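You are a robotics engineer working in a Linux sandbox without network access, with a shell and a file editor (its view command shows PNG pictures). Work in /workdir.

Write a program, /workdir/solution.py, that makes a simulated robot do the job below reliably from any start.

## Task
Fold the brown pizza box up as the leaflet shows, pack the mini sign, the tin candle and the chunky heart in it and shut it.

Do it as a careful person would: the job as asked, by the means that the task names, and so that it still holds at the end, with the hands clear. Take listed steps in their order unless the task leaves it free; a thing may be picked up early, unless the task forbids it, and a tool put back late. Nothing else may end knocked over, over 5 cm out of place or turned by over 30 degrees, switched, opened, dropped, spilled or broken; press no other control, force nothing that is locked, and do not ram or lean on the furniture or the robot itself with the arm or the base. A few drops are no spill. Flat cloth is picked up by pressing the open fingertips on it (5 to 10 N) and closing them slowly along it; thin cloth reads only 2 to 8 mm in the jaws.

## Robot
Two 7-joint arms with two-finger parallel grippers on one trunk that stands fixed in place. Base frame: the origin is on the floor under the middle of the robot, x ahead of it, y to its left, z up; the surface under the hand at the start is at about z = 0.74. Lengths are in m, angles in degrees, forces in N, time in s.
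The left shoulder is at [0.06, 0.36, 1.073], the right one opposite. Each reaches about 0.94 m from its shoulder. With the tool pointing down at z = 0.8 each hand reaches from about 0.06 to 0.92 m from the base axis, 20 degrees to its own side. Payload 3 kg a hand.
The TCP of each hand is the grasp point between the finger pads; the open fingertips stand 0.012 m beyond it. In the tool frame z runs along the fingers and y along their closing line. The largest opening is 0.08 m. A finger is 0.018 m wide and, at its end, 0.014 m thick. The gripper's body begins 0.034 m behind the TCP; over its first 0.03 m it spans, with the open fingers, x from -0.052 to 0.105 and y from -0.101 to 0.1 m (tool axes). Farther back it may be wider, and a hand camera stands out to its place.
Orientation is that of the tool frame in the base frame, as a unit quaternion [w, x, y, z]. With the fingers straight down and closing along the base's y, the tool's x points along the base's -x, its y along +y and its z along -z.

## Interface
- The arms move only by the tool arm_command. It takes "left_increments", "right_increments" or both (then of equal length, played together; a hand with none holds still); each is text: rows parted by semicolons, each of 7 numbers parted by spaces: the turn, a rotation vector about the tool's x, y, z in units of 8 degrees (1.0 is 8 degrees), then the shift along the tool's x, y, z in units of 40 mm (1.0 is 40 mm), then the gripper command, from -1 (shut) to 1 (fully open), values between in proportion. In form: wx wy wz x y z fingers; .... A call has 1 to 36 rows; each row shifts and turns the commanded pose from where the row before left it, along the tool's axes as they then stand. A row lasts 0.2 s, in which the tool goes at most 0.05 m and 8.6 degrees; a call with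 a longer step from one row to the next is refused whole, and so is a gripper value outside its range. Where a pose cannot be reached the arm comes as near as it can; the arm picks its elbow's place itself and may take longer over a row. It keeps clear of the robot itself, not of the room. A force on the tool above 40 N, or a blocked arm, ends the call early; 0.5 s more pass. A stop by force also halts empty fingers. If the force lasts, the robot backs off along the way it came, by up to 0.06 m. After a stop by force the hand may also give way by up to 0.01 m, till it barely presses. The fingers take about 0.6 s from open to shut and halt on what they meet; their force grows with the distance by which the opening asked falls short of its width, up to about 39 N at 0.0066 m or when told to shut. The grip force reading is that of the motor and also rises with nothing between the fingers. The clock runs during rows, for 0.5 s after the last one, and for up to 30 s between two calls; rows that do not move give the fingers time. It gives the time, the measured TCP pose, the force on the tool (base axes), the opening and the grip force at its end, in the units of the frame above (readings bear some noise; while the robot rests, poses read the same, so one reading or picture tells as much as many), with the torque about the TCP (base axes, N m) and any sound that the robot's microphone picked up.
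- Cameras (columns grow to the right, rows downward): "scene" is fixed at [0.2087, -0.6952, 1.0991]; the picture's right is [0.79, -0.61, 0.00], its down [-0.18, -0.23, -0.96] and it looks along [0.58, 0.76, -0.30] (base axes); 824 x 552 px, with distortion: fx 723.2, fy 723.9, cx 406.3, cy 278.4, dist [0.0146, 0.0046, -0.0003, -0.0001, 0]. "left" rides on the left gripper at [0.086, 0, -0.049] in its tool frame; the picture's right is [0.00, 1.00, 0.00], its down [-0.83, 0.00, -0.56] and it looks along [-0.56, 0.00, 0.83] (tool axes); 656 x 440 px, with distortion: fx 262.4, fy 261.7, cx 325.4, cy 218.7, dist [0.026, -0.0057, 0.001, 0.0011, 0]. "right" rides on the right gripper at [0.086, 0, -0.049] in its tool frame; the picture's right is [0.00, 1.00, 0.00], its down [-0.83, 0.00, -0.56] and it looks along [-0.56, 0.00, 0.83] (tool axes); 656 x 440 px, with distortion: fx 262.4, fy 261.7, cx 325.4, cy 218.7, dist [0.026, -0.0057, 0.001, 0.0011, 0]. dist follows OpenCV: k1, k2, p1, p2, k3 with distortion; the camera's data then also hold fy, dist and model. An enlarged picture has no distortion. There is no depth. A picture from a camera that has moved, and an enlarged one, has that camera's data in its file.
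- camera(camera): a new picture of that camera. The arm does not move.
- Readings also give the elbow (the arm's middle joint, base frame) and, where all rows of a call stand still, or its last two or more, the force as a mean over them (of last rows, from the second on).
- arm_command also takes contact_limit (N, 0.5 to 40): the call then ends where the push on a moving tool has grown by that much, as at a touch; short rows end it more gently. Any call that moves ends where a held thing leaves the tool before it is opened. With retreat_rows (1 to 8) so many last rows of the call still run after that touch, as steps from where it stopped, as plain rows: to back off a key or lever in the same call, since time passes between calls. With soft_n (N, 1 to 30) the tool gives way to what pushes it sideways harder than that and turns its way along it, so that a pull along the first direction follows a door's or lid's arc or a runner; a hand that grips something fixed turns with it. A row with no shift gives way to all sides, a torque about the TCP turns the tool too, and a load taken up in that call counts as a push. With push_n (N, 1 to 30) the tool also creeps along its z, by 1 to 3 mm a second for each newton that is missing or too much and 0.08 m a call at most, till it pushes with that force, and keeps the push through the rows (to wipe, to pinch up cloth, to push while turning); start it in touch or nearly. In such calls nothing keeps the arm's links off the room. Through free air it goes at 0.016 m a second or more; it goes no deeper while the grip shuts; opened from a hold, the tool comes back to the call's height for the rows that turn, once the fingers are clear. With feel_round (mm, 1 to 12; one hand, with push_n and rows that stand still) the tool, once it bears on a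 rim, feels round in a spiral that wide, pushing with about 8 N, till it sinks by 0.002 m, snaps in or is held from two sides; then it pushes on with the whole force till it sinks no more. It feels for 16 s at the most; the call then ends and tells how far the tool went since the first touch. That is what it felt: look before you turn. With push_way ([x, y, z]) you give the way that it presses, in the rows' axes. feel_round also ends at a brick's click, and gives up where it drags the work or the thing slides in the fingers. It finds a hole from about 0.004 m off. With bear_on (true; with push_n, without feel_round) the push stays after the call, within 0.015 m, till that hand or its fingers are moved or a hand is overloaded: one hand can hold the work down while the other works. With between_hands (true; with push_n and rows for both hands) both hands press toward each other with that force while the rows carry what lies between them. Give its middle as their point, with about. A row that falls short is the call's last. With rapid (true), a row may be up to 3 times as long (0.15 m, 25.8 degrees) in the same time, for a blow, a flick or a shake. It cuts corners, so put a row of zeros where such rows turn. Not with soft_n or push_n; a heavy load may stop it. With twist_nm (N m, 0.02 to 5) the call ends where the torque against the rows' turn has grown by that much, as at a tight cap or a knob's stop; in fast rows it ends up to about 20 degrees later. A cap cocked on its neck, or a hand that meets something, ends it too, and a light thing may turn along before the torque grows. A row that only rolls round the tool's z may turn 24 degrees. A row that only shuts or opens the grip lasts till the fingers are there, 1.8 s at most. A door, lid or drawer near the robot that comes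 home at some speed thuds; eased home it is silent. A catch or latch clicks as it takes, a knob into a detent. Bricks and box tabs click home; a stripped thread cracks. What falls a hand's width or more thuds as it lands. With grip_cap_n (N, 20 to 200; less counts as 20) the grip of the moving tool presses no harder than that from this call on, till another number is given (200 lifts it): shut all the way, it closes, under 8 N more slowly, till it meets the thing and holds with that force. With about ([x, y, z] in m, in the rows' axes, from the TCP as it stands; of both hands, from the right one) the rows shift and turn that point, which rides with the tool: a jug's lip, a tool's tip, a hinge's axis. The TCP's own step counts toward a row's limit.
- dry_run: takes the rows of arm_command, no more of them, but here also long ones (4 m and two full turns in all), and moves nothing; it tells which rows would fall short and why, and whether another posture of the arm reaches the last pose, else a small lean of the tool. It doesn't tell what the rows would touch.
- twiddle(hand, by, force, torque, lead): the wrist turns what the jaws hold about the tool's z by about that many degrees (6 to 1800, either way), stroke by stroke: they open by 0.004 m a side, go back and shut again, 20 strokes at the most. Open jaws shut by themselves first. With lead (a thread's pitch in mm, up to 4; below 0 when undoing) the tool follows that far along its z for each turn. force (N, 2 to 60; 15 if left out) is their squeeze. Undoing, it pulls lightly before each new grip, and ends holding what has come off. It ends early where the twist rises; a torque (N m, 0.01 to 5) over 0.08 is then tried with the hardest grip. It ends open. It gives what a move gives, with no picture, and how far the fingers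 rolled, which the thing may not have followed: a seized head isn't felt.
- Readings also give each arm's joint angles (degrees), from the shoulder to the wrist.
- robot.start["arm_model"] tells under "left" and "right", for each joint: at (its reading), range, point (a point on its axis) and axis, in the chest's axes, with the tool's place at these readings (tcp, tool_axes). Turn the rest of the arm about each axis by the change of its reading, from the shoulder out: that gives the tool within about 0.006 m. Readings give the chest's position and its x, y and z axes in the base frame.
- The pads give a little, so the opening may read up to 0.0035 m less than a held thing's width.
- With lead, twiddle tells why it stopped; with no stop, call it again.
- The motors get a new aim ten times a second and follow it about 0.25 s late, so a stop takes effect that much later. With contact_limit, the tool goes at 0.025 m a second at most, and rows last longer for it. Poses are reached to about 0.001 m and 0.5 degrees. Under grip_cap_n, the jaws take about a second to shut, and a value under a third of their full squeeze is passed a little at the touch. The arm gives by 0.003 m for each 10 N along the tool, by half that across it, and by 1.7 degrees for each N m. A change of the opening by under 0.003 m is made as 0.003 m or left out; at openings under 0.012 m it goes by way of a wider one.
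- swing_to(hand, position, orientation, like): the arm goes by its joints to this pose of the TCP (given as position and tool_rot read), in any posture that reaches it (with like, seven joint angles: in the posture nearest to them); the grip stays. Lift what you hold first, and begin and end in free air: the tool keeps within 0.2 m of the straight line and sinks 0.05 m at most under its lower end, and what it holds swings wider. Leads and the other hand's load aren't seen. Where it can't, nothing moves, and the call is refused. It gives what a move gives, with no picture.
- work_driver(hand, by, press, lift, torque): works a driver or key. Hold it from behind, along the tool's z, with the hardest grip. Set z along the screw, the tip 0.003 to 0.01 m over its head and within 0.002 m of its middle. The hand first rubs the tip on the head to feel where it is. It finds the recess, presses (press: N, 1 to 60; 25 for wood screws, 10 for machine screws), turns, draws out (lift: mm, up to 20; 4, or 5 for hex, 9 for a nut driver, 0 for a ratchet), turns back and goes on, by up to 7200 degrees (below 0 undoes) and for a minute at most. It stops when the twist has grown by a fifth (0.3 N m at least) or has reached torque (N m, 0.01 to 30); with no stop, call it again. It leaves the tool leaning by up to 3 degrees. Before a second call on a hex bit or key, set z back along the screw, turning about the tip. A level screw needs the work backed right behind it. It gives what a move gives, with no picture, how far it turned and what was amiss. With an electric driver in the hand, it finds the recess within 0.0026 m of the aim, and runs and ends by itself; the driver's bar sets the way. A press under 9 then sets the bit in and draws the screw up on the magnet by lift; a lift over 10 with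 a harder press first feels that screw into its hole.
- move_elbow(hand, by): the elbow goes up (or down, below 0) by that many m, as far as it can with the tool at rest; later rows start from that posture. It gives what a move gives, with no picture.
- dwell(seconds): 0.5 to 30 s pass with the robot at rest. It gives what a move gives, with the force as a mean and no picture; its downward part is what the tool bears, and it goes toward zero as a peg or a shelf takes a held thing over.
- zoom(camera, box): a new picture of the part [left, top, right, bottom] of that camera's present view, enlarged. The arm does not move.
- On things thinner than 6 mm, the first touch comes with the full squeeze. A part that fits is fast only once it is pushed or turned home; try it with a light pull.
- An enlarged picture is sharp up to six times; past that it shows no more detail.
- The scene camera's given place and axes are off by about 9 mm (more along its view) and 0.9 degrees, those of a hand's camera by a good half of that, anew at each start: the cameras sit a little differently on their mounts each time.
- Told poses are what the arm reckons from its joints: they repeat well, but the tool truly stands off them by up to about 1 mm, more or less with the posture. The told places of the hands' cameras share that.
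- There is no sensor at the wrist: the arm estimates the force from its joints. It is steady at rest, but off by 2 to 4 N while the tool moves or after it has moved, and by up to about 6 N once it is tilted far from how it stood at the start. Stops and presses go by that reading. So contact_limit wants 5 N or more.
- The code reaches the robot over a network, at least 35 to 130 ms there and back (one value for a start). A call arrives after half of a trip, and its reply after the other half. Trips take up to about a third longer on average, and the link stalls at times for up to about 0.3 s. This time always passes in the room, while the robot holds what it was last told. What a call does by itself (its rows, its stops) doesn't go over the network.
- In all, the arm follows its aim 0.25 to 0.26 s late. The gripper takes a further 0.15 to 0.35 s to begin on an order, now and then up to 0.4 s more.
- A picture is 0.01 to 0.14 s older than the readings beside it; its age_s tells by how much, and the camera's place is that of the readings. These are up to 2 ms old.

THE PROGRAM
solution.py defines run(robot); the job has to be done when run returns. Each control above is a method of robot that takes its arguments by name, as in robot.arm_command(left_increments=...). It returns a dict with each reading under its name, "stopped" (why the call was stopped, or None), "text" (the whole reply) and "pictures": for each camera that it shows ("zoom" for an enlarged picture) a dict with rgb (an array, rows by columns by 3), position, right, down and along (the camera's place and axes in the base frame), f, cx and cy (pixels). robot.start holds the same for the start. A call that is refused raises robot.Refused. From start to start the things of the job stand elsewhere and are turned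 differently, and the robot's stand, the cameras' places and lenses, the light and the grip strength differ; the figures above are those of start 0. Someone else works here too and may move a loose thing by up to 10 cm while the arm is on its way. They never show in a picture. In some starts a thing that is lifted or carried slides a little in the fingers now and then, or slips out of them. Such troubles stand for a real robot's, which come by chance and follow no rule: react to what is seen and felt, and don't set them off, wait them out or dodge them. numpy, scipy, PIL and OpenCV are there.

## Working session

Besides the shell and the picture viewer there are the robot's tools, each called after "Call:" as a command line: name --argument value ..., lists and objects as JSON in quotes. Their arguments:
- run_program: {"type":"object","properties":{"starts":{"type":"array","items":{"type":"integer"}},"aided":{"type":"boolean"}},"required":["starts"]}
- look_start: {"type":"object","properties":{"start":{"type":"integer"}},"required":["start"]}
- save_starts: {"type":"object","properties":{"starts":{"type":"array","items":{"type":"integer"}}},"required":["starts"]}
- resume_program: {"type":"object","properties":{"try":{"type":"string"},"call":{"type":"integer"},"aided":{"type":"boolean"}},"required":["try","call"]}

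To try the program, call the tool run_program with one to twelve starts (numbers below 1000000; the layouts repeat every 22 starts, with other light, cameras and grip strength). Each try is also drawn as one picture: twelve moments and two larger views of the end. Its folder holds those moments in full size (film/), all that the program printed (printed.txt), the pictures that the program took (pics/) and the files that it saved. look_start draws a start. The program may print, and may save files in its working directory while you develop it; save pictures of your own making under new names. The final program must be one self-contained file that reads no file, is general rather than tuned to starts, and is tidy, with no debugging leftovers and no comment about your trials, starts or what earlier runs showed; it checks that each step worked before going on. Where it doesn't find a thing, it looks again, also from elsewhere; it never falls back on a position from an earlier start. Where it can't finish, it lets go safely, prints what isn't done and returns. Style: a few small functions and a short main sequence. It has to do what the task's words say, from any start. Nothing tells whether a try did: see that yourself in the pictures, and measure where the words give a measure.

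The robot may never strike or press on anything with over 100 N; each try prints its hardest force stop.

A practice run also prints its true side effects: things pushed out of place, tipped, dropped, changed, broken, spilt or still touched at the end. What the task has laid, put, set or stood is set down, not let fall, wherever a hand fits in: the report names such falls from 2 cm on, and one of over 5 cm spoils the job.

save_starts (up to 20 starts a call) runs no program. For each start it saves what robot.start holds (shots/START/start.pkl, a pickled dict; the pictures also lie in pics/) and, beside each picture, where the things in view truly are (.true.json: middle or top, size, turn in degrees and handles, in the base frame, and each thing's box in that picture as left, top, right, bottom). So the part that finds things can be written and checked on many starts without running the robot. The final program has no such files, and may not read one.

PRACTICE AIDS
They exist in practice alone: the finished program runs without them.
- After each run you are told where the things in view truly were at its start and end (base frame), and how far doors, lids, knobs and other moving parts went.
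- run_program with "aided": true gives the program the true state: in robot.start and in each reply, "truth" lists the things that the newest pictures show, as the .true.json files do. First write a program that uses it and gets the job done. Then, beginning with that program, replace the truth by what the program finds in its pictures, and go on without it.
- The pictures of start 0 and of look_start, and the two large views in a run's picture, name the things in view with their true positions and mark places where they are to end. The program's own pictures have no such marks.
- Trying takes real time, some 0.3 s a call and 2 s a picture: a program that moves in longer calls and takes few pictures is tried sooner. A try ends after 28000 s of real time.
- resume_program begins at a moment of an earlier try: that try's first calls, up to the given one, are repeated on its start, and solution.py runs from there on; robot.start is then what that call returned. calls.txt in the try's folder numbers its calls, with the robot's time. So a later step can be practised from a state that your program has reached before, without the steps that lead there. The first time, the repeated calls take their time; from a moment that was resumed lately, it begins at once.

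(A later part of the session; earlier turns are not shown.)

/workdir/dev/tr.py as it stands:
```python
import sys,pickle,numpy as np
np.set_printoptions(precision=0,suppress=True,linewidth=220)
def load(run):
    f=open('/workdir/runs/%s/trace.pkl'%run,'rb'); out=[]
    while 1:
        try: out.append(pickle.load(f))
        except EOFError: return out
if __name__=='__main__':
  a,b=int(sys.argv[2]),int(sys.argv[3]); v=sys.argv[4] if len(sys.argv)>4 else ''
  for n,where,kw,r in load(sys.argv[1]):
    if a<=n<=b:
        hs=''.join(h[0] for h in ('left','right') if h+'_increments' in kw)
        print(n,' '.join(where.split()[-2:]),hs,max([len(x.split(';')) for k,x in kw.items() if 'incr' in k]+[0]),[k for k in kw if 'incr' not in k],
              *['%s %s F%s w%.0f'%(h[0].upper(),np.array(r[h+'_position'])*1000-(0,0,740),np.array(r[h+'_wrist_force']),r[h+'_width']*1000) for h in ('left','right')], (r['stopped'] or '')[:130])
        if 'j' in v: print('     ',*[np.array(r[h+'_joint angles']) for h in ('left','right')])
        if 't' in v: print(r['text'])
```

```bash
cd /workdir; cat dev/e_main.py; cat dev/z_dbg.py; cat dev/build; cat dev/sw.py
```

```text
# ------------------------------------------------------------------ the job

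def drag(left, right, box, goal):
    """Slide the open blank with a fingertip of each hand pressed on it."""
    spots = {left: (0, -15, (4, 5)), right: (0, -260, (-15, -12))}
    for hand, (x, y, lean) in spots.items():
        hand.enter(box.tool(x, y, 9, 180, lean, 0))
        hand.touch()
    count = int(max(norm(box.at(x, y) - goal.at(x, y)) for x, y, _ in spots.values()) / 5) + 2
    frames = [box.toward(goal, share) for share in np.linspace(0, 1, count + 1)]
    play({hand: [(hand.p + frame.at(x, y) - box.at(x, y), hand.R, 0) for frame in frames] for hand, (x, y, _) in spots.items()}, push_n=6)


def square_up(left, right, box, goal):
    """Turn and shift the open blank into line by pushing its edges with the fingertips, just above the table."""
    goal = goal.sub(0, goal.local(box.at(0, -80))[1] + 80, 0)
    edges = {left: (82.5, 175), right: (122.3, -241)}
    wanted = [box.local(goal.at(0, y))[0] for _, y in edges.values()]
    # A push at one end moves the other end the opposite way, which the side to push from has to allow for.
    sides = dict(zip(edges, np.where(vec([2.2, 0.84], [0.84, 3.8]) @ wanted > 0, -1, 1)))

    def beside(hand, frame, gap, z=0.9):
        (x, y), s = edges[hand], sides[hand]
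        return frame.tool(s * (x + gap), y, z, 180, (-3 * s, 0), 0, (9 * s, 0, 12))

    for hand in edges:
        hand.enter(beside(hand, box, 6, 8))
    frames = [box.toward(goal, share) for share in np.linspace(0, 1, int(max(np.abs(wanted)) / 5) + 3)]
    play({hand: [beside(hand, box, 6, 4), beside(hand, box, 6), beside(hand, box, 3), *[beside(hand, frame, 0) for frame in frames + [goal]],
                 beside(hand, goal, 4), beside(hand, goal, 4, 20)] for hand in edges})


def attempt(job, posture, move, *args):
    """Make a move with both hands, and take them off the work however it went."""
    with suppress(Stopped):
        job.stand_back(posture)
        move(job.left, job.right, job.box, *args)
    job.let_go()


def align(job, slack):
    """Bring the box to within `slack` of its station."""
    for _ in range(10):
        if job.stances is OVER_BLANK:
            make_room(job)
        if all((abs(job.box.at(0, y) - job.station.at(0, y))[:2] < (slack, 3 * slack)).all() for y in (0, -270)):
            return
        _, goal, *beyond = route(job)
        attempt(job, ELBOWS_UP, slide_tray if job.locked else drag if beyond else square_up, goal)
        job.box = job.box.moved(goal)
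        job.look({})
    raise Unfinished('the box could not be moved into place')


def fold(job, move, expected, done, slack=25):
    """Make a move until the creases' angles are seen to be as `done` wants them. It should leave them as `expected`."""
    for tries_left in range(4, -1, -1):
        if done(defaultdict(float, job.box.angles)):
            return
        if tries_left:
            align(job, slack)
            attempt(job, ELBOWS_OUT, move)
            job.look(expected)
    raise Unfinished('"%s" did not work' % move.__name__.replace('_', ' '))


def fold_tray(job):
    table = job.table
    job.station = Frame(table.near + 93, np.clip(110, table.right + 385, table.left - 220), 0)
    fold(job, fold_far_side, {'far side': 88, 'far front ear': -34, 'far back ear': -34}, lambda a: a['far side'] > 78, slack=6)
    fold(job, fold_near_side, {'near side': 88, 'near front ear': -34, 'near back ear': -34}, lambda a: a['near side'] > 70)
    fold(job, fold_front_ears, {'far front ear': 72, 'near front ear': 72}, lambda a: min(a['far front ear'], a['near front ear']) > 45)
    fold(job, crease_front, {'wall top': 21, 'front wall': 4, 'inner wall': 0}, lambda a: carried('inner wall', a, 0, 191.5)[2] > 18)
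    fold(job, roll_front, FRONT, lambda a: a['front wall'] > 75 and job.left.clicks + job.right.clicks >= 2)
    job.box, job.locked = job.box.bent(TRAY), TRAY
    fold(job, fold_back_ears, {'far back ear': 90, 'near back ear': 90}, lambda a: min(a['far back ear'], a['near back ear']) > 45)


def fold_lid(job):
    fold(job, fold_far_wing, {'far wing': 50}, lambda a: a['far wing'] > 35)
    fold(job, fold_near_wing, {'near wing': 50}, lambda a: a['near wing'] > 30, slack=15)
    fold(job, fold_flap, {'flap': 88}, lambda a: a['flap'] > 65)
    fold(job, lift_lid, {'back wall': 15, 'lid': 0}, lambda a: a['back wall'] + a['lid'] > 8)
    job.stances = OVER_TRAY
    fold(job, raise_back, {'back wall': 41, 'lid': 22}, lambda a: a['back wall'] > 28)


def pack_items(job):
    job.station, job.stances = Frame(job.table.near + 80, 40, -60), OVER_STATION
    align(job, 12)
    for item in job.items:
        pack(job, item)


def shut_lid(job):
    wings = {'far wing': 88, 'near wing': 88}
    fold(job, tuck_wings, {'lid': 70, 'back wall': 87, **wings}, lambda a: a['back wall'] + a['lid'] > 135)
    fold(job, press_lid, {'lid': 91, 'back wall': 90, **wings}, lambda a: a['back wall'] + a['lid'] > 174 and min(map(a.get, wings)) > 65, slack=np.inf)


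def run(robot):
    job = Job(robot)
    steps = [('find the things', Job.survey), ('fold the tray', fold_tray), ('fold the lid and the back wall', fold_lid),
             ('pack the items', pack_items), ('shut the lid', shut_lid)]
    try:
        while steps:
            steps[0][1](job)
            steps.pop(0)
    except (Unfinished, Stopped, robot.Refused) as trouble:
        print('Not done: %s (%s).' % (', '.join(name for name, _ in steps), trouble))
    job.let_go()


# ---- development only
import pickle, time
np.set_printoptions(precision=1, suppress=True, linewidth=200)
NAMES = {'left side': 'far side', 'right side': 'near side', 'left front ear': 'far front ear', 'right front ear': 'near front ear', 'left back ear': 'far back ear',
         'right back ear': 'near back ear', 'left lid wing': 'far wing', 'right lid wing': 'near wing', 'lid flap': 'flap'}
D = {'n': 0, 'T': {}, 'job': None, 't': 0}
def short(n): return 'FW' if n == 'front wall' else ''.join(w[0] for w in n.split()) if ' ' in n else n
def true_pose(T):
    A, B = [], []
    for n, a in (('', (0, 0)), (' right side', (-86.6, 0)), (' left side', (86.6, 0)), (' front wall', (0, 91.5)), (' back wall', (0, -91.5))):
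        t = T.get('brown pizza box' + n)
        if t: A.append(a); B.append(t.get('pivot', t['centre'])[:2])
    if len(A) < 2: return None
    A, B = np.array(A), np.array(B) * 1000; a, b = A - A.mean(0), B - B.mean(0)
    yaw = np.degrees(np.arctan2((a[:, 0] * b[:, 1] - a[:, 1] * b[:, 0]).sum(), (a * b).sum()))
    return vec(*(B.mean(0) - turn(0, 0, yaw)[:2, :2] @ A.mean(0)), yaw)
def log(*a):
    print('%d/%ds' % (D['n'], D['t']), *a, file=open('log.txt', 'a'))
    if D.get('echo'): print('%d/%ds' % (D['n'], D['t']), *a)
class Spy:
    def __init__(self, robot): self.r, self.start, self.Refused = robot, robot.start, robot.Refused
    def __getattr__(self, k):
        def call(**kw):
            D['n'] += 1
            r = getattr(self.r, k)(**kw)
            D['t'] = r.get('time', D['t'])
            if k not in ('camera', 'dry_run'):
                import traceback
                where = ' '.join('%s:%d' % (f.name, f.lineno) for f in traceback.extract_stack()[:-1] if f.name not in ('g', 'go', 'play', 'run', 'attempt', '<module>'))[-90:]
                with open('trace.pkl', 'ab') as f: pickle.dump((D['n'], where, kw, {a: b for a, b in r.items() if a not in ('pictures', 'truth')}), f)
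            D['T'].update({t['name']: t for t in r.get('truth') or []} if k == 'camera' else {})
            for l in r['text'].split('\n'):
                if 'heard' in l: log('  ', l)
            if 'held thing' in (r.get('stopped') or ''): log('  ', r['stopped'][:60])
            return r
        return call
def _stopped(self, *a): Exception.__init__(self, *a); log('  STOP', str(a[0])[:150], [h.pose()[0] - h.p for h in D['job'].hands] if 'short' in str(a[0]) else '')
Stopped.__init__ = _stopped
def report(job, tag, expected=()):
    T, b = D['T'], job.box
    A = {NAMES.get(n[16:], n[16:]): t['now'] for n, t in T.items() if 'now' in t}
    tp = true_pose(T)
    log(tag, vec(*b.o[:2], b.yaw), '' if tp is None else 'err %s' % (vec(*b.o[:2], b.yaw) - tp), ' '.join('%s=%.0f(%s)' % (short(c), b.angles[c], '%.0f' % A[c] if c in A else '') for c in expected))
def save(job, tag):
    state = {k: (vars(v) if isinstance(v, (Frame, Table)) else v) for k, v in vars(job).items() if k in ('box', 'table', 'leaflet', 'station', 'stances')}
    state.update(mounts=[h.mount for h in job.hands], items=[i.frame and vars(i.frame) for i in job.items], packed=len(job.packed), clicks=job.left.clicks + job.right.clicks)
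    pickle.dump(state, open('state_%d.pkl' % D['n'], 'wb'))
def restore(robot, s):
    job = Job(Spy(robot))
    def make(cls, d):
        if d is None: return None
        o = cls.__new__(cls); o.__dict__.update(d); return o
    job.box, job.table, job.station, job.leaflet = make(Box, s['box']), make(Table, s['table']), make(Frame, s['station']), s['leaflet']
    job.stances = [x for x in (OVER_BLANK, OVER_TRAY, OVER_STATION) if x == s['stances']][0] if s['stances'] in (OVER_BLANK, OVER_TRAY, OVER_STATION) else OVER_STATION
    for h, m in zip(job.hands, s['mounts']): h.mount[:] = m
    for i, f in zip(job.items, s['items']): i.frame = make(Frame, f)
    job.packed = job.items[:s['packed']]
    if job.box.angles.get('front wall') == 89.3 or s.get('clicks', 0) > 1: job.locked = TRAY; job.box = job.box.bent(TRAY); job.left.clicks = 2
    return job
def wrap(owner, name, after):
    f = owner[name] if isinstance(owner, dict) else getattr(owner, name)
    def g(*a, **k):
        r = f(*a, **k); after(r, *a, **k); return r
    g.__name__ = name
    owner.__setitem__(name, g) if isinstance(owner, dict) else setattr(owner, name, g)
def item_err(item):
    t = D['T'].get(item.name)
    return '%s %s' % (vec(*item.frame.o[:2], item.frame.yaw), '' if not t else 'err %s' % vec(*(item.frame.o[:2] - vec(*t['centre'][:2]) * 1000), (item.frame.yaw - t['yaw'] + item.period / 2) % item.period - item.period / 2))
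def _survey(r, job):
    report(job, 'survey'); log(' table', vec(job.table.near, job.table.right, job.table.left), 'leaflet', job.leaflet[0, :2], job.leaflet[-23, :2], [h.mount for h in job.hands])
    log(' ', *[item_err(i) for i in job.items]); save(job, '')
wrap(Job, '__init__', lambda r, job, robot: D.update(job=job))
wrap(Job, 'survey', _survey)
_views = Job.views
def _fresh(self, *a):
    D['T'] = {}; return _views(self, *a)
Job.views = _fresh
wrap(Job, 'look', lambda r, job, expected=(): (report(job, ' look', expected), save(job, '')))
wrap(Job, 'search', lambda r, job, item, views=(): log('  searched', item.name, item_err(item)))
wrap(Item, 'sight', lambda r, item, view, a=0: a or log('  sight', item.name, r, item_err(item)))
wrap(globals(), 'fit_box', lambda r, *a, **k: r or log('  fit failed'))
wrap(globals(), 'choose_grip', lambda g, job, item: log('  grip', item.name, g.hand.name, 'h %.0f' % g.hand.angles(g.pose(item.frame)[1])[0], g.pitch, g.roll, 'room %.0f' % g.clearance(item.frame, obstacles_to(job, item))))
wrap(globals(), 'pick', lambda g, job, item: log('  held %.1f' % g.hand.width))
wrap(globals(), 'lower', lambda r, job, g, f, level: log('  lowered %.1f' % r, vec(*f.o[:2], f.yaw), 'w %.1f' % g.hand.width))
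_attempt = attempt
def attempt(job, posture, move, *a):
    log(move.__name__); _attempt(job, posture, move, *a)
_run = run
def _bite(level, pad, length, force): log('   bite', force, 'level %.1f' % level, pad.where(), pad.hand.read('wrist_force') @ pad.crease.R)
wrap(globals(), 'bite', _bite)
_go = Hand.go
def _g(self, *way, **k):
    r = _go(self, *way, **k)
    if len(way) == 36 or len(way) == 8 and 'push' in k: log('   arc', len(way), D['job'].box.local(self.point()), self.read('wrist_force') @ D['job'].box.R)
    return r
Hand.go = _g
def run(robot): _run(Spy(robot))
SEEN = {}
def peek(tag, hand=None, cams=('scene',)):
    job = D['job']
    T = {t['name']: t for c in cams for t in job.robot.camera(camera=c).get('truth') or []}
    A = {short(NAMES.get(n[16:], n[16:])): t['now'] for n, t in T.items() if 'now' in t}
    tp = true_pose(T)
    log('  ', tag, '|', ' '.join('%s=%.0f' % (k, a) for k, a in A.items() if abs(a - SEEN.get(k, 0)) > 0.9), '|', tp,
        '' if hand is None else '| tip %s F %s w %.1f' % (job.box.local(hand.point()), hand.read('wrist_force') @ job.box.R, hand.width))
    SEEN.update({k: v for k, v in A.items() if abs(v - SEEN.get(k, 0)) > 0.9})
def trace(name='left', cams=('scene',)):
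    go = Hand.go
    def g(self, *a, **k):
        r = go(self, *a, **k)
        if self.name in name: peek(self.name[0] + ' ' + ' '.join(k), self, cams)
        return r
    Hand.go = g
_view_init = View.__init__
def _vi(self, picture, mount):
    _view_init(self, picture, mount); self.raw = {**picture, 'rgb': cv2.imencode('.png', picture['rgb'])[1]}
View.__init__ = _vi
_measure = Job.measure
def _m(self, views, box, creases):
    if not hasattr(views[0], 'saved'):
        views[0].saved = True
        pickle.dump(dict(views=[(v.raw, v.mount.copy()) for v in views], box=vars(self.box.moved(box)), creases=dict(creases), table=vars(self.table), truth=D['T']), open('look_%d.pkl' % D['n'], 'wb'))
    return _measure(self, views, box, creases)
Job.measure = _m
#!/bin/sh
# build            -> final solution;  build dbg -> with logging;  build res TRY CALL <<code -> resume helper
cd /workdir/dev
cat a_base.py b_vis.py c_job.py d_steps.py e_main.py > ../solution.py
[ -n "$1" ] && cat z_dbg.py >> ../solution.py
if [ "$1" = res ]; then
python3 - "$2" "$3" >> ../solution.py <<'P'
import sys,base64
print("STATE = pickle.loads(__import__('base64').b64decode(%r))" % base64.b64encode(open('/workdir/runs/%s/state_%s.pkl'%(sys.argv[1],sys.argv[2]),'rb').read()))
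print("def run(robot):\n    job = restore(robot, STATE); D['n'] = %s; D['echo'] = 1\n    try: go(job)\n    except (Unfinished, Stopped) as e: print('Not done', e)" % sys.argv[2])
P
cat >> ../solution.py
fi
[ "$1" = add ] && cat >> ../solution.py
python3 -c "exec(open('/workdir/solution.py').read())"
"""replay a trace with other elbow postures:  sw.py RUN"""
import sys; sys.path.insert(0,'/workdir/dev')
import numpy as np, kin
from tr import load
from scipy.spatial.transform import Rotation as Rot
H=('left','right')
def poses(run):
    """moves -> list of per-row {hand:(p,R,w)}"""
    prev=None; moves=[]
    for n,where,kw,r in load(run):
        names=[w.split(':')[0] for w in where.split()]
        if prev and any(h+'_increments' in kw for h in H):
            P={}
            for h in H:
                p=np.array(prev[h+'_position']); q=prev[h+'_tool_rot']; R=Rot.from_quat([*q[1:],q[0]]).as_matrix(); out=[(p,R,prev[h+'_width'])]
                if h+'_increments' in kw:
                    rows=np.array([x.split() for x in kw[h+'_increments'].split(';')],float)
                    if r['stopped'] and 'row ' in r['stopped']: rows=rows[:int(r['stopped'].split('row ')[1].split()[0])]
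                    for x in rows:
                        p=p+R@x[3:6]*.04; R=R@Rot.from_rotvec(np.radians(x[:3]*8)).as_matrix(); out.append((p,R,(x[6]+1)*.04))
                P[h]=out
            N=max(map(len,P.values()))
            if not moves or 'views' in moves[-1][2] and 'views' not in names: moves.append([n,[],None,set()])
            moves[-1][1]+=[(n,{h:P[h][min(i,len(P[h])-1)] for h in H}) for i in range(1,N)]; moves[-1][2]=names; moves[-1][3]|=set(names)
        prev=r
    return moves
def test(rows,like,dx):
    d=np.array([dx/1000,0,0]); q={}; best=((999,),0); lim={h:(999,) for h in H}; reach={h:999 for h in H}
    for h in H:
        p,R,w=rows[0][1][h]; c=[]
        for q7 in (-150,-90,-30,30,90):
            qq,e=kin.ik(h,p+d,R,np.r_[like[h],q7],60); c.append((e>1e-3,np.abs(qq[:6]-like[h]).sum(),qq))
        q[h]=min(c,key=lambda c:c[:2])[2]
    for k,(n,P) in enumerate(rows):
        for h in H:
            q[h],e=kin.ik(h,P[h][0]+d,P[h][1],q[h],6)
            m=np.minimum(q[h]-kin.LO,kin.HI-q[h]); m[3]=kin.HI[3]-q[h][3]; lim[h]=min(lim[h],(int(m.min()),int(m.argmin())+1)); reach[h]=min(reach[h],kin.slack(h,q[h])[0])
        if k%2==0: best=min(best,(kin.gap(q['left'],q['right'],P['left'][2],P['right'][2]),n))
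    return '%4d %-7s %-7s @%-3d L%3d/j%d R%3d/j%d r%3d'%(*best[0],best[1],*lim['left'],*lim['right'],min(reach.values()))
if __name__=='__main__':
    KEY='drag square_up fold_far_side fold_near_side fold_front_ears crease_front roll_front fold_back_ears fold_far_wing fold_near_wing fold_flap lift_lid raise_back slide_tray tuck_wings press_lid'.split()
    likes=[np.array(eval(a),float) for a in sys.argv[3:]]; done={}
    for n,rows,_,names in poses(sys.argv[1]):
        for k in KEY:
            if k in names: done[k]=rows
    for k,rows in done.items():
        for dx in eval(sys.argv[2]): print('%-15s %3d'%(k,dx),' | '.join(test(rows,{h:l for h in H},dx) for l in likes),flush=True)
```

```bash
cd /workdir; cat dev/kin.py; cat dev/tr.py; cat dev/sm.py; cat dev/b_vis.py
```

```text
"""Offline arm model (own approximation of a Panda pair) for reach and clearance studies."""
import numpy as np, mujoco
from scipy.spatial.transform import Rotation as Rot
from lib0 import Rx,Ry,Rz,DOWN,box_at
DH=[(0,0,0),(0,0,-90),(0,0.316,90),(0.0825,0,90),(-0.0825,0.384,-90),(0,0,90),(0.088,0,90)]
LO=np.array([-164,-99,-164,6,-164,-33,-209.]);HI=np.array([164,99,164,174,164,179,119.])
def tof(h,q):
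    s=1 if h=='right' else -1
    return np.array([s*q[0],q[1],s*q[2],-q[3],s*q[4],180-q[5],s*(q[6]+45)])
def frames(h,q):
    T=np.eye(4);T[:3,3]=[0.06,-0.36 if h=='right' else 0.36,1.073];out=[]
    for (a,d,al),t in zip(DH,np.radians(tof(h,q))):
        ca,sa=np.cos(np.radians(al)),np.sin(np.radians(al));c,s=np.cos(t),np.sin(t)
        T=T@np.array([[c,-s,0,a],[s*ca,c*ca,-sa,-d*sa],[s*sa,c*sa,ca,d*ca],[0,0,0,1]]);out.append(T)
    E=np.eye(4);E[:3,:3]=Rz(135 if h=='right' else -135);E[2,3]=0.207
    return out+[T@E]
def jac(h,F):
    s=1 if h=='right' else -1; sg=[s,1,s,-1,s,-1,s]; p=F[7][:3,3]
    return np.array([np.r_[np.cross(F[i][:3,2],p-F[i][:3,3]),F[i][:3,2]]*sg[i] for i in range(7)]).T
Q0={'left':np.array([13.8,-5.4,5,137,0.7,48.4,18.4]),'right':np.array([4.6,2.9,5.1,118.1,-0.3,59,9.8])}
def ik(h,p,R,q,n=40):
    q=q.copy()
    for _ in range(n):
        F=frames(h,q);e=np.r_[p-F[7][:3,3],0.3*Rot.from_matrix(R@F[7][:3,:3].T).as_rotvec()]
        if np.linalg.norm(e)<2e-4: break
        J=jac(h,F);J[3:]*=0.3
        d=np.degrees(J.T@np.linalg.solve(J@J.T+2e-4*np.eye(6),e)); d*=min(1,8/np.abs(d).max())
        q=np.clip(q+d,LO,HI)
    return q,np.linalg.norm(e)
def travel(h,p,R,q=None,spin=None):
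    """follow a straight path from q; spin = total turn about vertical (deg) to fix the way round"""
    q=Q0[h] if q is None else q
    T=frames(h,q)[7];p0,R0=T[:3,3],T[:3,:3]
    if spin is not None:
        for a in np.linspace(0,spin,8)[1:]: q,_=ik(h,p0,Rz(a)@R0,q,8)
        R0=Rz(spin)@R0
    rv=Rot.from_matrix(R@R0.T).as_rotvec();n=int(max(np.linalg.norm(p-p0)/0.04,np.linalg.norm(rv)/0.15))+1
    for t in np.linspace(0,1,n+1)[1:]: q,e=ik(h,p0+(p-p0)*t,Rot.from_rotvec(rv*t).as_matrix()@R0,q,40 if t==1 else 5)
    return q,e
# (frame, type, size, pos, axis) ; frame 7 = tool
PARTS=[(3,'capsule',[.06,.04],[0,0,0],'z'),(4,'capsule',[.058,.05],[0,0,-.26],'z'),(4,'capsule',[.04,.07],[0,.075,-.12],'z'),(4,'cylinder',[.05,.045],[0,.085,0],'y'),
 (5,'cylinder',[.048,.05],[0,0,.006],'z'),(5,'cylinder',[.045,.066],[.088,.015,0],'y'),(5,'box',[.044,.04,.04],[.044,0,0],'z'),
 (6,'cylinder',[.044,.028],[0,0,.08],'z'),
 (7,'box',[.03,.1,.033],[0,0,-.067],'z'),(7,'box',[.012,.02,.02],[-.04,0,-.064],'z'),(7,'box',[.016,.016,.016],[.092,0,-.058],'z'),(7,'box',[.03,.006,.006],[.06,0,-.085],'z')]
NAMES=['elbow','fore1','fore2','wrist5','wrist6a','wrist6b','wrist6c','link7','body','block','cam','stalk','f+','f-']
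def build():
    x='<mujoco><worldbody>';A=''
    for h in 'lr':
        for i,(f,t,s,p,a) in enumerate(PARTS+[(7,'box',[.009,.007,.023],0,0)]*2):
            if t=='box':
                A+=f'<mesh name="m{h}{i}" vertex="{" ".join(str(v*sg) for a_ in (1,-1) for b_ in (1,-1) for c_ in (1,-1) for v,sg in zip(s,(a_,b_,c_)))}"/>'
                x+=f'<body mocap="true"><geom type="mesh" mesh="m{h}{i}"/></body>'
            else: x+=f'<body mocap="true"><geom name="{h}{i}" type="{t}" size="{" ".join(map(str,s))}"/></body>'
    m=mujoco.MjModel.from_xml_string(x+'</worldbody><asset>'+A+'</asset></mujoco>');return m,mujoco.MjData(m)
M,D=build();N=len(PARTS)+2
def place(k,h,q,w):
    F=frames(h,q)
    for i,(f,t,s,p,a) in enumerate(PARTS+[(7,0,0,[0,sg*(w/2+.007),-.011],'z') for sg in (1,-1)]):
        T=F[f];p=[p[0],-p[1],p[2]] if h=='left' and f==4 else [p[0],p[1],-p[2]] if h=='left' and f==5 else p;R=T[:3,:3]@(Rx(90) if a=='y' else np.eye(3));D.mocap_pos[k*N+i]=T[:3,3]+T[:3,:3]@np.array(p)
        qq=Rot.from_matrix(R).as_quat();D.mocap_quat[k*N+i]=qq[[3,0,1,2]]
def gap(ql,qr,wl=0,wr=0):
    place(0,'left',ql,wl);place(1,'right',qr,wr);mujoco.mj_kinematics(M,D);best=(1,)
    for i in range(N):
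        for j in range(N):
            if np.linalg.norm(D.geom_xpos[i]-D.geom_xpos[N+j])-M.geom_rbound[i]-M.geom_rbound[N+j]>best[0]: continue
            d=mujoco.mj_geomDistance(M,D,i,N+j,0.3,None)
            if d==0: continue
            if d<best[0]: best=(d,NAMES[i],NAMES[j])
    return (round(best[0]*1000),)+best[1:]
def slack(h,q):
    """mm of reach left, and the nearest joint limit in degrees"""
    F=frames(h,q);return round((0.7165-np.linalg.norm(F[4][:3,3]-F[0][:3,3]))*1000),int(np.minimum(q-LO,HI-q)[[0,1,2,4,5,6]].min())
if __name__=='__main__':
    np.set_printoptions(precision=4,suppress=True)
    for h in Q0: print(frames(h,Q0[h])[7])
    print(frames('right',np.array([12.9, 50.8, 17.8, 96.0, 0.9, 29.9, -73.6]))[7])
    B=box_at(.613,.017,6.3)
    from lib0 import pad
    l=pad(B,-129,20,15,Ry(-2.5)@Rx(-15)@Rz(-90)@DOWN,80,-1); r=B.tip(30,-25,5.7,Rx(15)@Rz(90)@DOWN)
    ql,e=travel('left',*l[:2]);qr,e2=travel('right',*r[:2]);print(ql,e,qr,e2,gap(ql,qr,.08,.08),slack('left',ql),slack('right',qr))
import sys,pickle,numpy as np
np.set_printoptions(precision=0,suppress=True,linewidth=220)
def load(run):
    f=open('/workdir/runs/%s/trace.pkl'%run,'rb'); out=[]
    while 1:
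        try: out.append(pickle.load(f))
        except EOFError: return out
if __name__=='__main__':
  a,b=int(sys.argv[2]),int(sys.argv[3]); v=sys.argv[4] if len(sys.argv)>4 else ''
  for n,where,kw,r in load(sys.argv[1]):
    if a<=n<=b:
        hs=''.join(h[0] for h in ('left','right') if h+'_increments' in kw)
        print(n,' '.join(where.split()[-2:]),hs,max([len(x.split(';')) for k,x in kw.items() if 'incr' in k]+[0]),[k for k in kw if 'incr' not in k],
              *['%s %s F%s w%.0f'%(h[0].upper(),np.array(r[h+'_position'])*1000-(0,0,740),np.array(r[h+'_wrist_force']),r[h+'_width']*1000) for h in ('left','right')], (r['stopped'] or '')[:130])
        if 'j' in v: print('     ',*[np.array(r[h+'_joint angles']) for h in ('left','right')])
        if 't' in v: print(r['text'])
import sys,glob,re,os
# compact summary of runs: sequence of moves, stops, grips, odd looks
for run in sys.argv[1:]:
  for d in sorted(glob.glob('/workdir/runs/%s_start*'%run)):
    out=[]; last=''
    for l in open(d+'/log.txt'):
        n,rest=l.strip().split(' ',1); n=n.split('/')[0]; r=rest.strip()
        if re.fullmatch(r'\w+',r): out.append(''.join(w[0] for w in r.split('_'))+'@'+n if r!=last else 'AGAIN:'+r+'@'+n); last=r
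        elif 'STOP' in r: out.append('['+n+' '+re.sub(r'stopped in |the |force on tool|; commanded.*|\(readings.*|\[array.*','',re.sub('the ','',r))[5:70]+']')
        elif r.startswith('grip'): out.append('{%s %s'%(n,' '.join(r.split()[2:]).replace('room ','r')) +'}')
        elif r.startswith('heard') and 'click' not in r: out.append('<%s %s>'%(n,r[7:40]))
        elif r.startswith('lowered'): out.append('low'+r.split()[1])
        elif r.startswith('bite'): out.append('b')
        elif 'fit failed' in r: out.append('FITFAIL@'+n)
        elif r.startswith('sight') and 'False' in r: out.append('NOSIGHT@'+n)
        elif r.startswith('searched') and int(n)>8: out.append('search@'+n)
        elif r.startswith('look'):
            m=re.search(r'err \[(.*?)\]',r)
            if m and max(abs(float(x)) for x in m[1].split())>2.6: out.append('ERR@%s[%s]'%(n,m[1]))
            for k,a,b in re.findall(r'(\w+)=(-?\d+)\((-?\d+)\)',r):
                if abs(int(a)-int(b))>16: out.append('ANG@%s:%s=%s(%s)'%(n,k,a,b))
            lastlook=r
    print(os.path.basename(d),' '.join(out).replace('b b','bb').replace('b b','bb'),'| END',lastlook.split(']')[-1], open(d+'/printed.txt').read().strip()[-200:] if os.path.exists(d+'/printed.txt') else '')


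# ------------------------------------------------------------------ seeing

XS, YS = np.arange(330, 1150, 4.0), np.arange(-680, 640, 4.0)


class View:
    """A hand camera's picture, its colours measured against the table's grey.

    `mount` holds the camera's errors: a turn, a shift, and by how many pixels colours bleed."""

    def __init__(self, picture, mount):
        self.mount = mount
        self.eye, self.axes = vec(*picture['position']) * 1000, np.array([picture[k] for k in ('right', 'down', 'along')])
        self.f, self.c = vec(picture['f'], picture['fy']), vec(picture['cx'], picture['cy'])
        K = vec([self.f[0], 0, self.c[0]], [0, self.f[1], self.c[1]], [0, 0, 1])
        rgb = cv2.GaussianBlur(cv2.undistort(picture['rgb'], K, vec(*picture['dist'])).astype(np.float32) + 1, (0, 0), 0.8)
        sample = self.plan(rgb, np.arange(540, 920, 4), np.arange(-440, 400, 4), 0).reshape(-1, 3)
        sample = sample[sample.min(1) > 50] if (sample.min(1) > 50).any() else rgb.reshape(-1, 3)
        warmth = sample[:, 0] / sample[:, 2]
        self.rgb = rgb / np.median(sample[warmth < np.percentile(warmth, 10) + 0.1], 0)
        red, green, blue = np.moveaxis(self.rgb, 2, 0)
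        light, self.warmth = self.rgb.mean(2), red - blue
        self.brown = np.clip(self.warmth / light / 0.15 - 0.7, 0, 1) * (red < 1.8 * green)
        # These two are above 1 on what is red or white, and below it on the table and the card.
        self.red = (red - 2 * green + blue) / light / 0.3
        self.white = light / 1.13 * np.clip(2 - self.warmth / light / 0.11, 0, 1)

    def pixel(self, P):
        q = (P - self.eye) @ self.axes.T @ turn(*self.mount[:3]) + self.mount[3:6]
        return q[..., :2] / np.maximum(q[..., 2:], 1) * self.f + self.c

    def ground(self, uv):
        """Where the rays through these pixels meet the table's plane."""
        back = turn(*self.mount[:3]).T @ self.axes
        eye = self.eye - self.mount[3:6] @ back
        ray = np.concatenate([(uv - self.c) / self.f, np.ones_like(uv[..., :1])], -1) @ back
        return eye + ray * (TOP - eye[2]) / np.minimum(ray[..., 2:], -0.01)

    @staticmethod
    def read(image, uv):
        """The image at these pixels; NaN at its rim and where the open fingers are."""
        values = cv2.remap(image.astype(np.float32), uv.astype(np.float32), None, cv2.INTER_LINEAR)
        u, v = abs(uv[..., 0] / image.shape[1] - 0.5), uv[..., 1] / image.shape[0]
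        values[(u > 0.475) | (v < 0.03) | (v > np.interp(u, (0.12, 0.13, 0.25, 0.475), (0.97, 0.64, 0.64, 0.9)))] = np.nan
        return values

    def plan(self, image, xs, ys, z):
        """The image as a map of the level z above the table."""
        return self.read(image, self.pixel(grid(xs, ys, [TOP + z])[:, :, 0]))

    def card(self, table):
        """For each pixel, from -1 to 1, whether it shows card. Beyond the table's edge, the floor is a redder, paler brown."""
        uv = grid(*map(np.arange, self.brown.shape))[..., ::-1].astype(float)
        over_table = table.holds(self.ground(uv))
        tone = cv2.blur((self.rgb[..., 1] - self.rgb[..., 2]) / np.maximum(self.warmth, 0.01) + 0.17 * self.warmth / self.rgb.mean(2), (5, 5))
        usual = np.median(np.r_[tone[over_table & (self.brown > 0.9)], 0.64])
        likely = np.where(over_table, 1, np.clip((tone - usual) / 0.025 + 1.3, -1, 1))
        return np.nan_to_num(self.read(self.brown * (1 + likely) - 1, uv))

    def hide(self, points):
        """Take no notice of the colours of the thing that these points span."""
        hidden = cv2.dilate(fill(self.brown.shape, [hull(np.clip(self.pixel(points), -2000, 2000))]), np.ones((13, 13))) > 0
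        self.white[hidden] = self.brown[hidden] = np.nan

    def silhouette(self, box, panels=PANELS):
        return fill(self.brown.shape, [self.pixel(box.panel(name, face)) for name, face in box.faces() if name in panels])


def grid(*axes):
    return np.stack(np.meshgrid(*axes, indexing='ij'), -1)


def hull(points):
    return cv2.convexHull(points.astype(np.float32))[:, 0]


def fill(shape, polygons):
    mask = np.zeros(shape, np.float32)
    for polygon in polygons:
        cv2.fillPoly(mask, [np.round(np.clip(polygon, -2000, 2000) * 16).astype(np.int32)], 1, shift=4)
    return mask


def cells(points):
    """Row and column of these places in a map over XS and YS."""
    return (points[..., :2] - (XS[0], YS[0])) / (XS[1] - XS[0])


def covered(polygons, margin):
    """The map of what lies within `margin` of these polygons."""
    free = 1 - fill((len(XS), len(YS)), [cells(polygon)[:, ::-1] for polygon in polygons])
    return cv2.distanceTransform(free.astype(np.uint8), cv2.DIST_L2, 5) * (XS[1] - XS[0]) <= margin


def common(views, colour, xs, ys, z):
    """How much of a colour all the views that see a place find there."""
    return np.nan_to_num(np.fmin.reduce([view.plan(getattr(view, colour), xs, ys, z) for view in views]))


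def above(plan, level):
    return np.clip((plan - level) / 0.12 + 0.5, 0, 1)


def match(plan, xs, ys, shape, yaws, rim, shadow=(), rim_weight=1):
    """The frame in which a shape best matches a map, and how much it stands out from its rim (0 to 1).

    What the shape covers when shifted by `shadow` may look like it or not."""
    cell, best = xs[1] - xs[0], []
    half, width = int((norm(np.concatenate(shape), axis=1).max() + 3 * rim) / cell), int(rim / cell) * 2 + 1
    plan = np.pad(plan, half)
    for yaw in yaws:
        polygons = [polygon @ turn(0, 0, yaw)[:2, :2].T for polygon in shape]
        shadows = [hull(np.r_[polygon, polygon + shadow]) for polygon in polygons if len(shadow)]
        inside, most = (fill((2 * half + 1,) * 2, [p[:, ::-1] / cell + half for p in some]) for some in (polygons, polygons + shadows))
        around = cv2.dilate(most, cv2.getStructuringElement(cv2.MORPH_ELLIPSE, (width, width))) - most
        _, score, _, (j, i) = cv2.minMaxLoc(cv2.matchTemplate(plan, inside / inside.sum() - rim_weight * around / around.sum(), cv2.TM_CCORR))
        best.append((score, xs[i], ys[j], yaw))
    score, *pose = max(best)
    return Frame(*pose), score


class Table:
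    """The top's edges: the first long line in front of the flat blank, and two lines the top's width apart."""

    WIDTH = 818

    def __init__(self, views, box):
        maps = np.array([view.plan(view.rgb, XS, YS, 0) for view in views])
        maps[:, covered(box.outlines(), 12)] = np.nan
        across = self.lines(maps[:, :, abs(YS + 40) < 380], 30) * (XS < box.at(0, -80)[0])
        if across.max() < 0.1:
            raise Stopped("the table's edge was not seen")
        self.near = np.average(XS, weights=across ** 2 * (abs(XS - XS[across >= 0.1].max() + 3) < 6))
        along = self.lines(maps[:, abs(XS - self.near - 200) < 185].swapaxes(1, 2), 10)
        rights = np.arange(YS[0], YS[-1] - self.WIDTH)
        both = np.interp(rights, YS, along) * np.interp(rights + self.WIDTH, YS, along)
        if both.max() < 0.02:
            raise Stopped("the table's sides were not seen")
        self.right, self.left = rights[both.argmax()] + vec(0, self.WIDTH)

    @staticmethod
    def lines(maps, least):
        """For each row of the maps, the change of colour across most of it, in the view that shows it best."""
        steps = norm(maps[:, 2:] - maps[:, :-2], axis=-1)
        return np.pad(np.max([[np.percentile(row[row > 0], 35) if (row > 0).sum() > least else 0 for row in rows] for rows in steps], 0), 1)

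    def holds(self, P, margin=0):
        return (P[..., 0] > self.near + margin) & (P[..., 1] > self.right + margin) & (P[..., 1] < self.left - margin)


def find_leaflet(views, box, table):
    """Points all over the leaflet, which leans back from its lower edge."""
    where = table.holds(grid(XS, YS), 10) & (abs(XS - table.near - 400) < 130)[:, None] & ~covered(box.outlines(), 4)
    printed = [np.maximum(above(view.plan(view.white, XS, YS, 5), 1), view.plan(view.brown, XS, YS, 5)) for view in views]
    foot, score = match(np.nan_to_num(np.fmin.reduce(printed)) * where, XS, YS, [vec(*rect(0, 24, -210, 210))], range(-30, 31, 2), 28, (400, 0))
    if score < 0.4:
        raise Stopped('the leaflet was not seen')
    return np.array([foot.at(0.5 * z, y, z) for y in range(-210, 211, 12) for z in range(0, 270, 12)])


def find_box(views, angles):
    """Roughly where the box is, from the brown that is seen."""
    footprint = [outline[:, :2] for outline in Box(0, 0, 0, angles).outlines() if outline[:, 2].max() < TOP + 70]
    frame, _ = match(common(views, 'brown', XS, YS, 3), XS, YS, footprint, range(-180, 180, 3), 20)
    return Box(*frame.o[:2], frame.yaw, angles)


def guess_angles(views, box, table, expected):
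    """Bend these creases and slide the box lengthwise, so that its silhouette best covers what looks like card."""
    evidence = [view.card(table) for view in views]

    def support(bent):
        surprise = sum(abs(bent.angles[crease] - angle) for crease, angle in expected.items())
        # Packed items that show speak against a lid over them.
        return sum((view.silhouette(bent) * e + view.silhouette(bent, ['lid']) * np.minimum(e, 0)).sum() for view, e in zip(views, evidence)) - 2 * surprise

    sprung, unchanged = ({crease: 0.55 * angle for crease, angle in expected.items()}, {crease: box.angles.get(crease, 0) for crease in expected})
    box = max([box.bent(angles).moved(box.sub(0, y, 0)) for angles in (expected, sprung, unchanged) for y in range(-36, 37, 12)], key=support)
    for crease in expected:
        box = max(box, *[box.bent({crease: angle}) for angle in range(0, 111, 10)], key=support)
    return box


def edge_marks(view, box, reach):
    """Points on the box's silhouette, panel by panel, with where their edge is seen and the way across it."""
    mask, steps, marks = view.silhouette(box), np.arange(-reach - 2, reach + 2.1, 0.5), []
    for name, face in box.faces():
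        points, sides = along_outline(face, 5)
        uv = view.pixel(box.panel(name, points))
        along = view.pixel(box.panel(name, points + 0.01 * sides)) - uv
        across = along[:, ::-1] * (1, -1) / (norm(along, axis=1, keepdims=True) + 1e-9)
        cover = view.read(mask, uv[:, None] + across[:, None] * vec(-4, -2, 2, 4)[:, None])
        across *= np.where(cover[:, :1] > 0.5, 1, -1)
        warmth, brown = (view.read(image, uv[:, None] + across[:, None] * steps[:, None]) for image in (view.warmth, view.brown))
        fall = np.nan_to_num((warmth[:, :-8] - warmth[:, 8:]) * (brown[:, :-8] - brown[:, 8:] > 0.4))
        weights = np.fmax(-np.diff(warmth), 0) ** 2 * (abs(np.arange(len(steps) - 1) - fall.argmax(1)[:, None] - 3.5) < 5)
        seen = uv + across * (weights @ (steps[1:] - 0.25) / (weights.sum(1) + 1e-9))[:, None]
        keep = (abs(cover @ (1, 1, -1, -1)) == 2) & np.isfinite(warmth).all(1) & (fall.max(1) > 0.1)
        if keep.any():
            marks.append((view, name, points[keep], seen[keep], across[keep]))
    return marks


def fit_box(views, box, creases=(), mounts=()):
    """Fit the box's place, these creases and these camera mounts to the edges seen. None if the edges disagree."""
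    x = start = vec(*box.o[:2], box.yaw, *[box.angles[crease] for crease in creases], *np.ravel(mounts))
    spread = vec(20, 20, 5, *[4] * len(creases), *[0.5, 0.5, 0.5, 5, 5, 7, 1] * len(mounts))

    def state(x):
        for mount, value in zip(mounts, x[3 + len(creases):].reshape(-1, 7)):
            mount[:] = value
        return Box(*x[:3], {**box.angles, **dict(zip(creases, x[3:]))})

    def misses(x):
        now = state(x)
        return np.concatenate([[], *[((view.pixel(now.panel(name, points)) - seen) * across).sum(1) + view.mount[6]
                                     for view, name, points, seen, across in marks]])

    for reach in (14, 10, 6, 6):
        marks = [mark for view in views for mark in edge_marks(view, state(x), reach)]
        x = least_squares(lambda x: np.r_[np.arctan(misses(x) * 4 / reach) * reach / 4, (x - start) / spread], x, x_scale=spread, max_nfev=8).x
    agree = abs(misses(x)) < 2
    return state(x) if agree.sum() > max(70, 0.7 * len(agree)) else None


class Item:
    """A thing to pack. It is gripped across its own y axis, and looks the same when turned by `period`."""

    def __init__(self, name, colour, outline, height, width, period, spot):
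        self.name, self.colour, self.outline, self.height = name, colour, np.array(outline), height
        self.width, self.period, self.spot, self.frame = width, period, spot, None

    def points(self, frame):
        rim = along_outline(self.outline, 8)[0]
        return np.array([frame.at(*p, z) for p in rim for z in (self.height - 12, self.height)])

    def gone(self, views):
        """Whether bare table shows where the item was."""
        top = np.array([[self.frame.at(*p, self.height) for p in along_outline(0.7 * self.outline, 4)[0]]])
        own, brown = (vec(*[view.read(getattr(view, colour), view.pixel(top)).mean() for view in views]) for colour in (self.colour, 'brown'))
        return ((own < 1) & (brown < 0.2)).any() and not (own > 1).any()

    def best_match(self, views, xs, ys, yaws, flank=()):
        """Where the item's top matches best, be it in light or in shade; None if it is not clearly seen."""
        lettering = np.ones((int(2.5 / (xs[1] - xs[0])) * 2 + 1,) * 2)
        plan = cv2.morphologyEx(common(views, self.colour, xs, ys, self.height), cv2.MORPH_CLOSE, lettering)
        matches = [match(above(plan, level), xs, ys, [self.outline], yaws, 10, flank, 2) for level in (0.7, 0.85, 1, 1.12)]
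        frame, score = max(matches, key=lambda found: found[1])
        return frame if score > 0.64 else None

    def find(self, views, table):
        """Look for the item all over the table; True if it is seen."""
        xs, ys = np.arange(table.near - 20, table.near + 530, 2.5), np.arange(table.right - 20, table.left + 20, 2.5)
        frame = self.best_match(views, xs, ys, range(0, self.period, 6))
        if frame:
            self.frame = frame
            self.sight(min(views, key=lambda view: norm(view.eye - frame.o)), 70)
        return bool(frame)

    def sight(self, view, around=150):
        """Place the item exactly from one close view, in which its flanks show too; True if it is seen."""
        frame = self.frame
        for reach, cell in ((around, 2), (60, 0.7)):
            xs, ys = (np.arange(-reach, reach, cell) + frame.o[i] for i in (0, 1))
            yaws = range(0, self.period, 6) if cell > 1 else frame.yaw + np.arange(-6, 6.1, 1.5) * (self.period > 1)
            frame = self.best_match([view], xs, ys, yaws, (view.eye - frame.o)[:2] * self.height / (view.eye[2] - TOP))
            if not frame:
                return False
        self.frame = frame
        return True


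def things_to_pack():
    """The items, each with its place in the box and the heading of the hand that sets it there."""
    a = np.arange(0, 360, 10)
    heart = np.c_[28 * sin(a) ** 3, 1.76 * (2.5 + 13 * cos(a) - 5 * cos(2 * a) - 2 * cos(3 * a) - cos(4 * a))]
    return [Item('mini sign', 'white', rect(-45, 45, -25, 25), 22, 49.3, 180, (28, 19, 270)),
            Item('tin candle', 'white', 25.5 * np.c_[cos(a), sin(a)], 32, 52.7, 1, (-42, 25, 360)),
            Item('chunky heart', 'red', heart, 20, 48.8, 360, (-26, -47, 90))]
```

```bash
cd /workdir; tail -30 runs/125_start14/log.txt; python3 dev/tr.py 125_start14 334 350 j | cut -c1-250
```

```text
302/700s   held 49.6
306/712s   lowered 0.0 [846.  316.    4.5] w 49.6
311/717s   sight chunky heart True [846.2 319.5   4.5] err [-1.8  3.5  0.5]
314/723s  look [635.   37.  -59.3] err [-1.7 -0.8  0.4] 
316/727s   grip chunky heart left h 184 0 0 room 107
319/733s   sight chunky heart True [849.1 315.    6. ] err [ 1.1 -1.   2. ]
322/739s   held 48.8
326/754s   lowered -0.8 [ 581.3   35.3 -149.3] w 48.8
331/759s   sight chunky heart True [576.8  36.8 210. ] err [-5.2 -0.2  0. ]
334/763s  look [635.   37.6 -59.3] err [-1.7 -0.1  0.4] 
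334/763s tuck_wings
341/788s   STOP the left hand fell short [array([0., 0., 0.]), array([0., 0., 0.])]
346/794s   STOP the left hand fell short [array([0., 0., 0.]), array([0., 0., 0.])]
348/794s  look [679.5  65.7 -56.6] err [-2.  -0.3  1. ] lid=94(97) bw=51(48) fw=6(95) nw=88(95)
348/794s press_lid
349/797s   STOP the left hand fell short [array([0., 0., 0.]), array([0., 0., 0.])]
352/800s   STOP the left hand fell short [array([0., 0., 0.]), array([0., 0., 0.])]
354/800s  look [680.4  64.8 -57.8] err [-1.2 -1.2 -0.3] lid=100(97) bw=45(48) fw=14(95) nw=89(95)
354/800s press_lid
355/803s   STOP the left hand fell short [array([0., 0., 0.]), array([0., 0., 0.])]
358/807s   STOP the left hand fell short [array([0., 0., 0.]), array([0., 0., 0.])]
360/807s  look [681.6  66.1 -58. ] err [ 0.   0.1 -0.4] lid=100(97) bw=44(48) fw=87(95) nw=88(95)
360/807s press_lid
361/810s   STOP the left hand fell short [array([0., 0., 0.]), array([0., 0., 0.])]
364/813s   STOP the left hand fell short [array([0., 0., 0.]), array([0., 0., 0.])]
366/813s  look [678.5  65.1 -57.4] err [-3.2 -0.9  0.1] lid=97(97) bw=49() fw=86(95) nw=88(95)
366/813s press_lid
367/816s   STOP the left hand fell short [array([0., 0., 0.]), array([0., 0., 0.])]
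370/819s   STOP the left hand fell short [array([0., 0., 0.]), array([0., 0., 0.])]
372/819s  look [680.4  66.2 -57.6] err [-1.3  0.2 -0.1] lid=99(97) bw=46() fw=84(95) nw=88(95)
335 fold:1280 stand_back:675 lr 10 [] L [662. 430. 272.] F[0. 1. 0.] w80 R [ 660. -370.  272.] F[ 0. -1.  2.] w80 
      [-25.  14.  19. 110.  -5.  57. -93.] [-18.  13.  18. 112.  -5.  56. -88.]
336 stand_back:678 take_posture:231  0 ['hand', 'position', 'orientation', 'like'] L [663. 430. 272.] F[-0.  1.  0.] w80 R [ 660. -370.  272.] F[ 0. -0.  1.] w80 
      [-63.  26.  63. 109. -27.  61. -80.] [-18.  13.  18. 112.  -5.  57. -88.]
337 stand_back:678 take_posture:231  0 ['hand', 'position', 'orientation', 'like'] L [663. 430. 272.] F[ 1.  0. -0.] w80 R [ 660. -370.  272.] F[ 2. -0.  1.] w80 
      [-63.  26.  63. 109. -27.  61. -80.] [-58.  25.  63. 110. -26.  61. -74.]
338 tuck_wings:1192 _g:1424 l 16 [] L [369.  65. 147.] F[2. 0. 0.] w0 R [ 661. -370.  272.] F[ 0. -2.  1.] w80 
      [-111.   -9.  144.  166.  -31.  -33.   -7.] [-58.  25.  63. 110. -26.  61. -74.]
339 tuck_wings:1192 _g:1424 r 12 [] L [370.  65. 147.] F[1. 1. 0.] w0 R [ 533. -209.  145.] F[ 4. -1.  2.] w0 
      [-111.   -9.  144.  166.  -31.  -32.   -7.] [ -66.   50.   73.  132.  -18.   46. -117.]
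340 fold:1280 tuck_wings:1198 lr 36 [] L [610. 137.  77.] F[1. 0. 1.] w0 R [713. -33.  75.] F[ 3. -1.  2.] w0 
      [-158.  -41.  162.  116.  -80.  -33.   25.] [ -17.   72.   55.   76.  -20.   55. -112.]
341 fold:1280 tuck_wings:1198 lr 2 [] L [607. 144.  77.] F[ 1. -1.  1.] w0 R [727. -56.  76.] F[ 3. -1.  2.] w0 
      [-159.  -40.  164.  118.  -80.  -33.   24.] [ -18.   73.   55.   73.  -19.   58. -114.]
342 leave:262 _g:1424 l 3 [] L [586. 177.  78.] F[ 0. -1. -0.] w0 R [727. -56.  75.] F[ 3. -1.  3.] w0 
      [-162.  -36.  164.  125.  -77.  -33.   16.] [ -18.   73.   55.   74.  -20.   58. -114.]
343 leave:262 _g:1424 l 4 [] L [586. 179. 129.] F[-0.  1.  1.] w0 R [727. -56.  75.] F[ 2. -1.  2.] w0 
      [-163.  -30.  164.  123.  -91.  -33.   29.] [ -18.   73.   55.   74.  -20.   58. -114.]
344 leave:262 _g:1424 r 3 [] L [586. 178. 128.] F[-0.  1.  0.] w0 R [747. -90.  75.] F[ 4. -0.  2.] w0 
      [-163.  -30.  164.  123.  -91.  -33.   29.] [ -19.   74.   54.   69.  -19.   62. -117.]
345 leave:262 _g:1424 r 4 [] L [586. 179. 128.] F[ 0.  1. -1.] w0 R [747. -90. 130.] F[ 3. -2.  2.] w0 
      [-163.  -30.  164.  123.  -91.  -33.   29.] [ -20.   69.   56.   71.  -17.   65. -115.]
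346 _fresh:1407 views:609 lr 9 [] L [586. 178. 177.] F[ 0. -1. -0.] w0 R [748. -90. 204.] F[ 4. -2.  1.] w0 
      [-163.  -25.  164.  120. -106.  -33.   46.] [ -22.   64.   59.   70.  -15.   70. -113.]
349 fold:1280 stand_back:675 lr 10 [] L [584. 178. 204.] F[1. 0. 0.] w80 R [747. -90. 260.] F[ 2. -2.  1.] w80 
      [-162.  -22.  163.  118. -113.  -33.   54.] [ -22.   60.   61.   68.  -14.   74. -111.]
350 leave:262 _g:1424 l 2 [] L [584. 178. 204.] F[1. 0. 0.] w80 R [747. -90. 260.] F[ 2. -2.  1.] w80 
      [-162.  -22.  163.  118. -113.  -33.   54.] [ -22.   60.   61.   68.  -14.   74. -111.]
```

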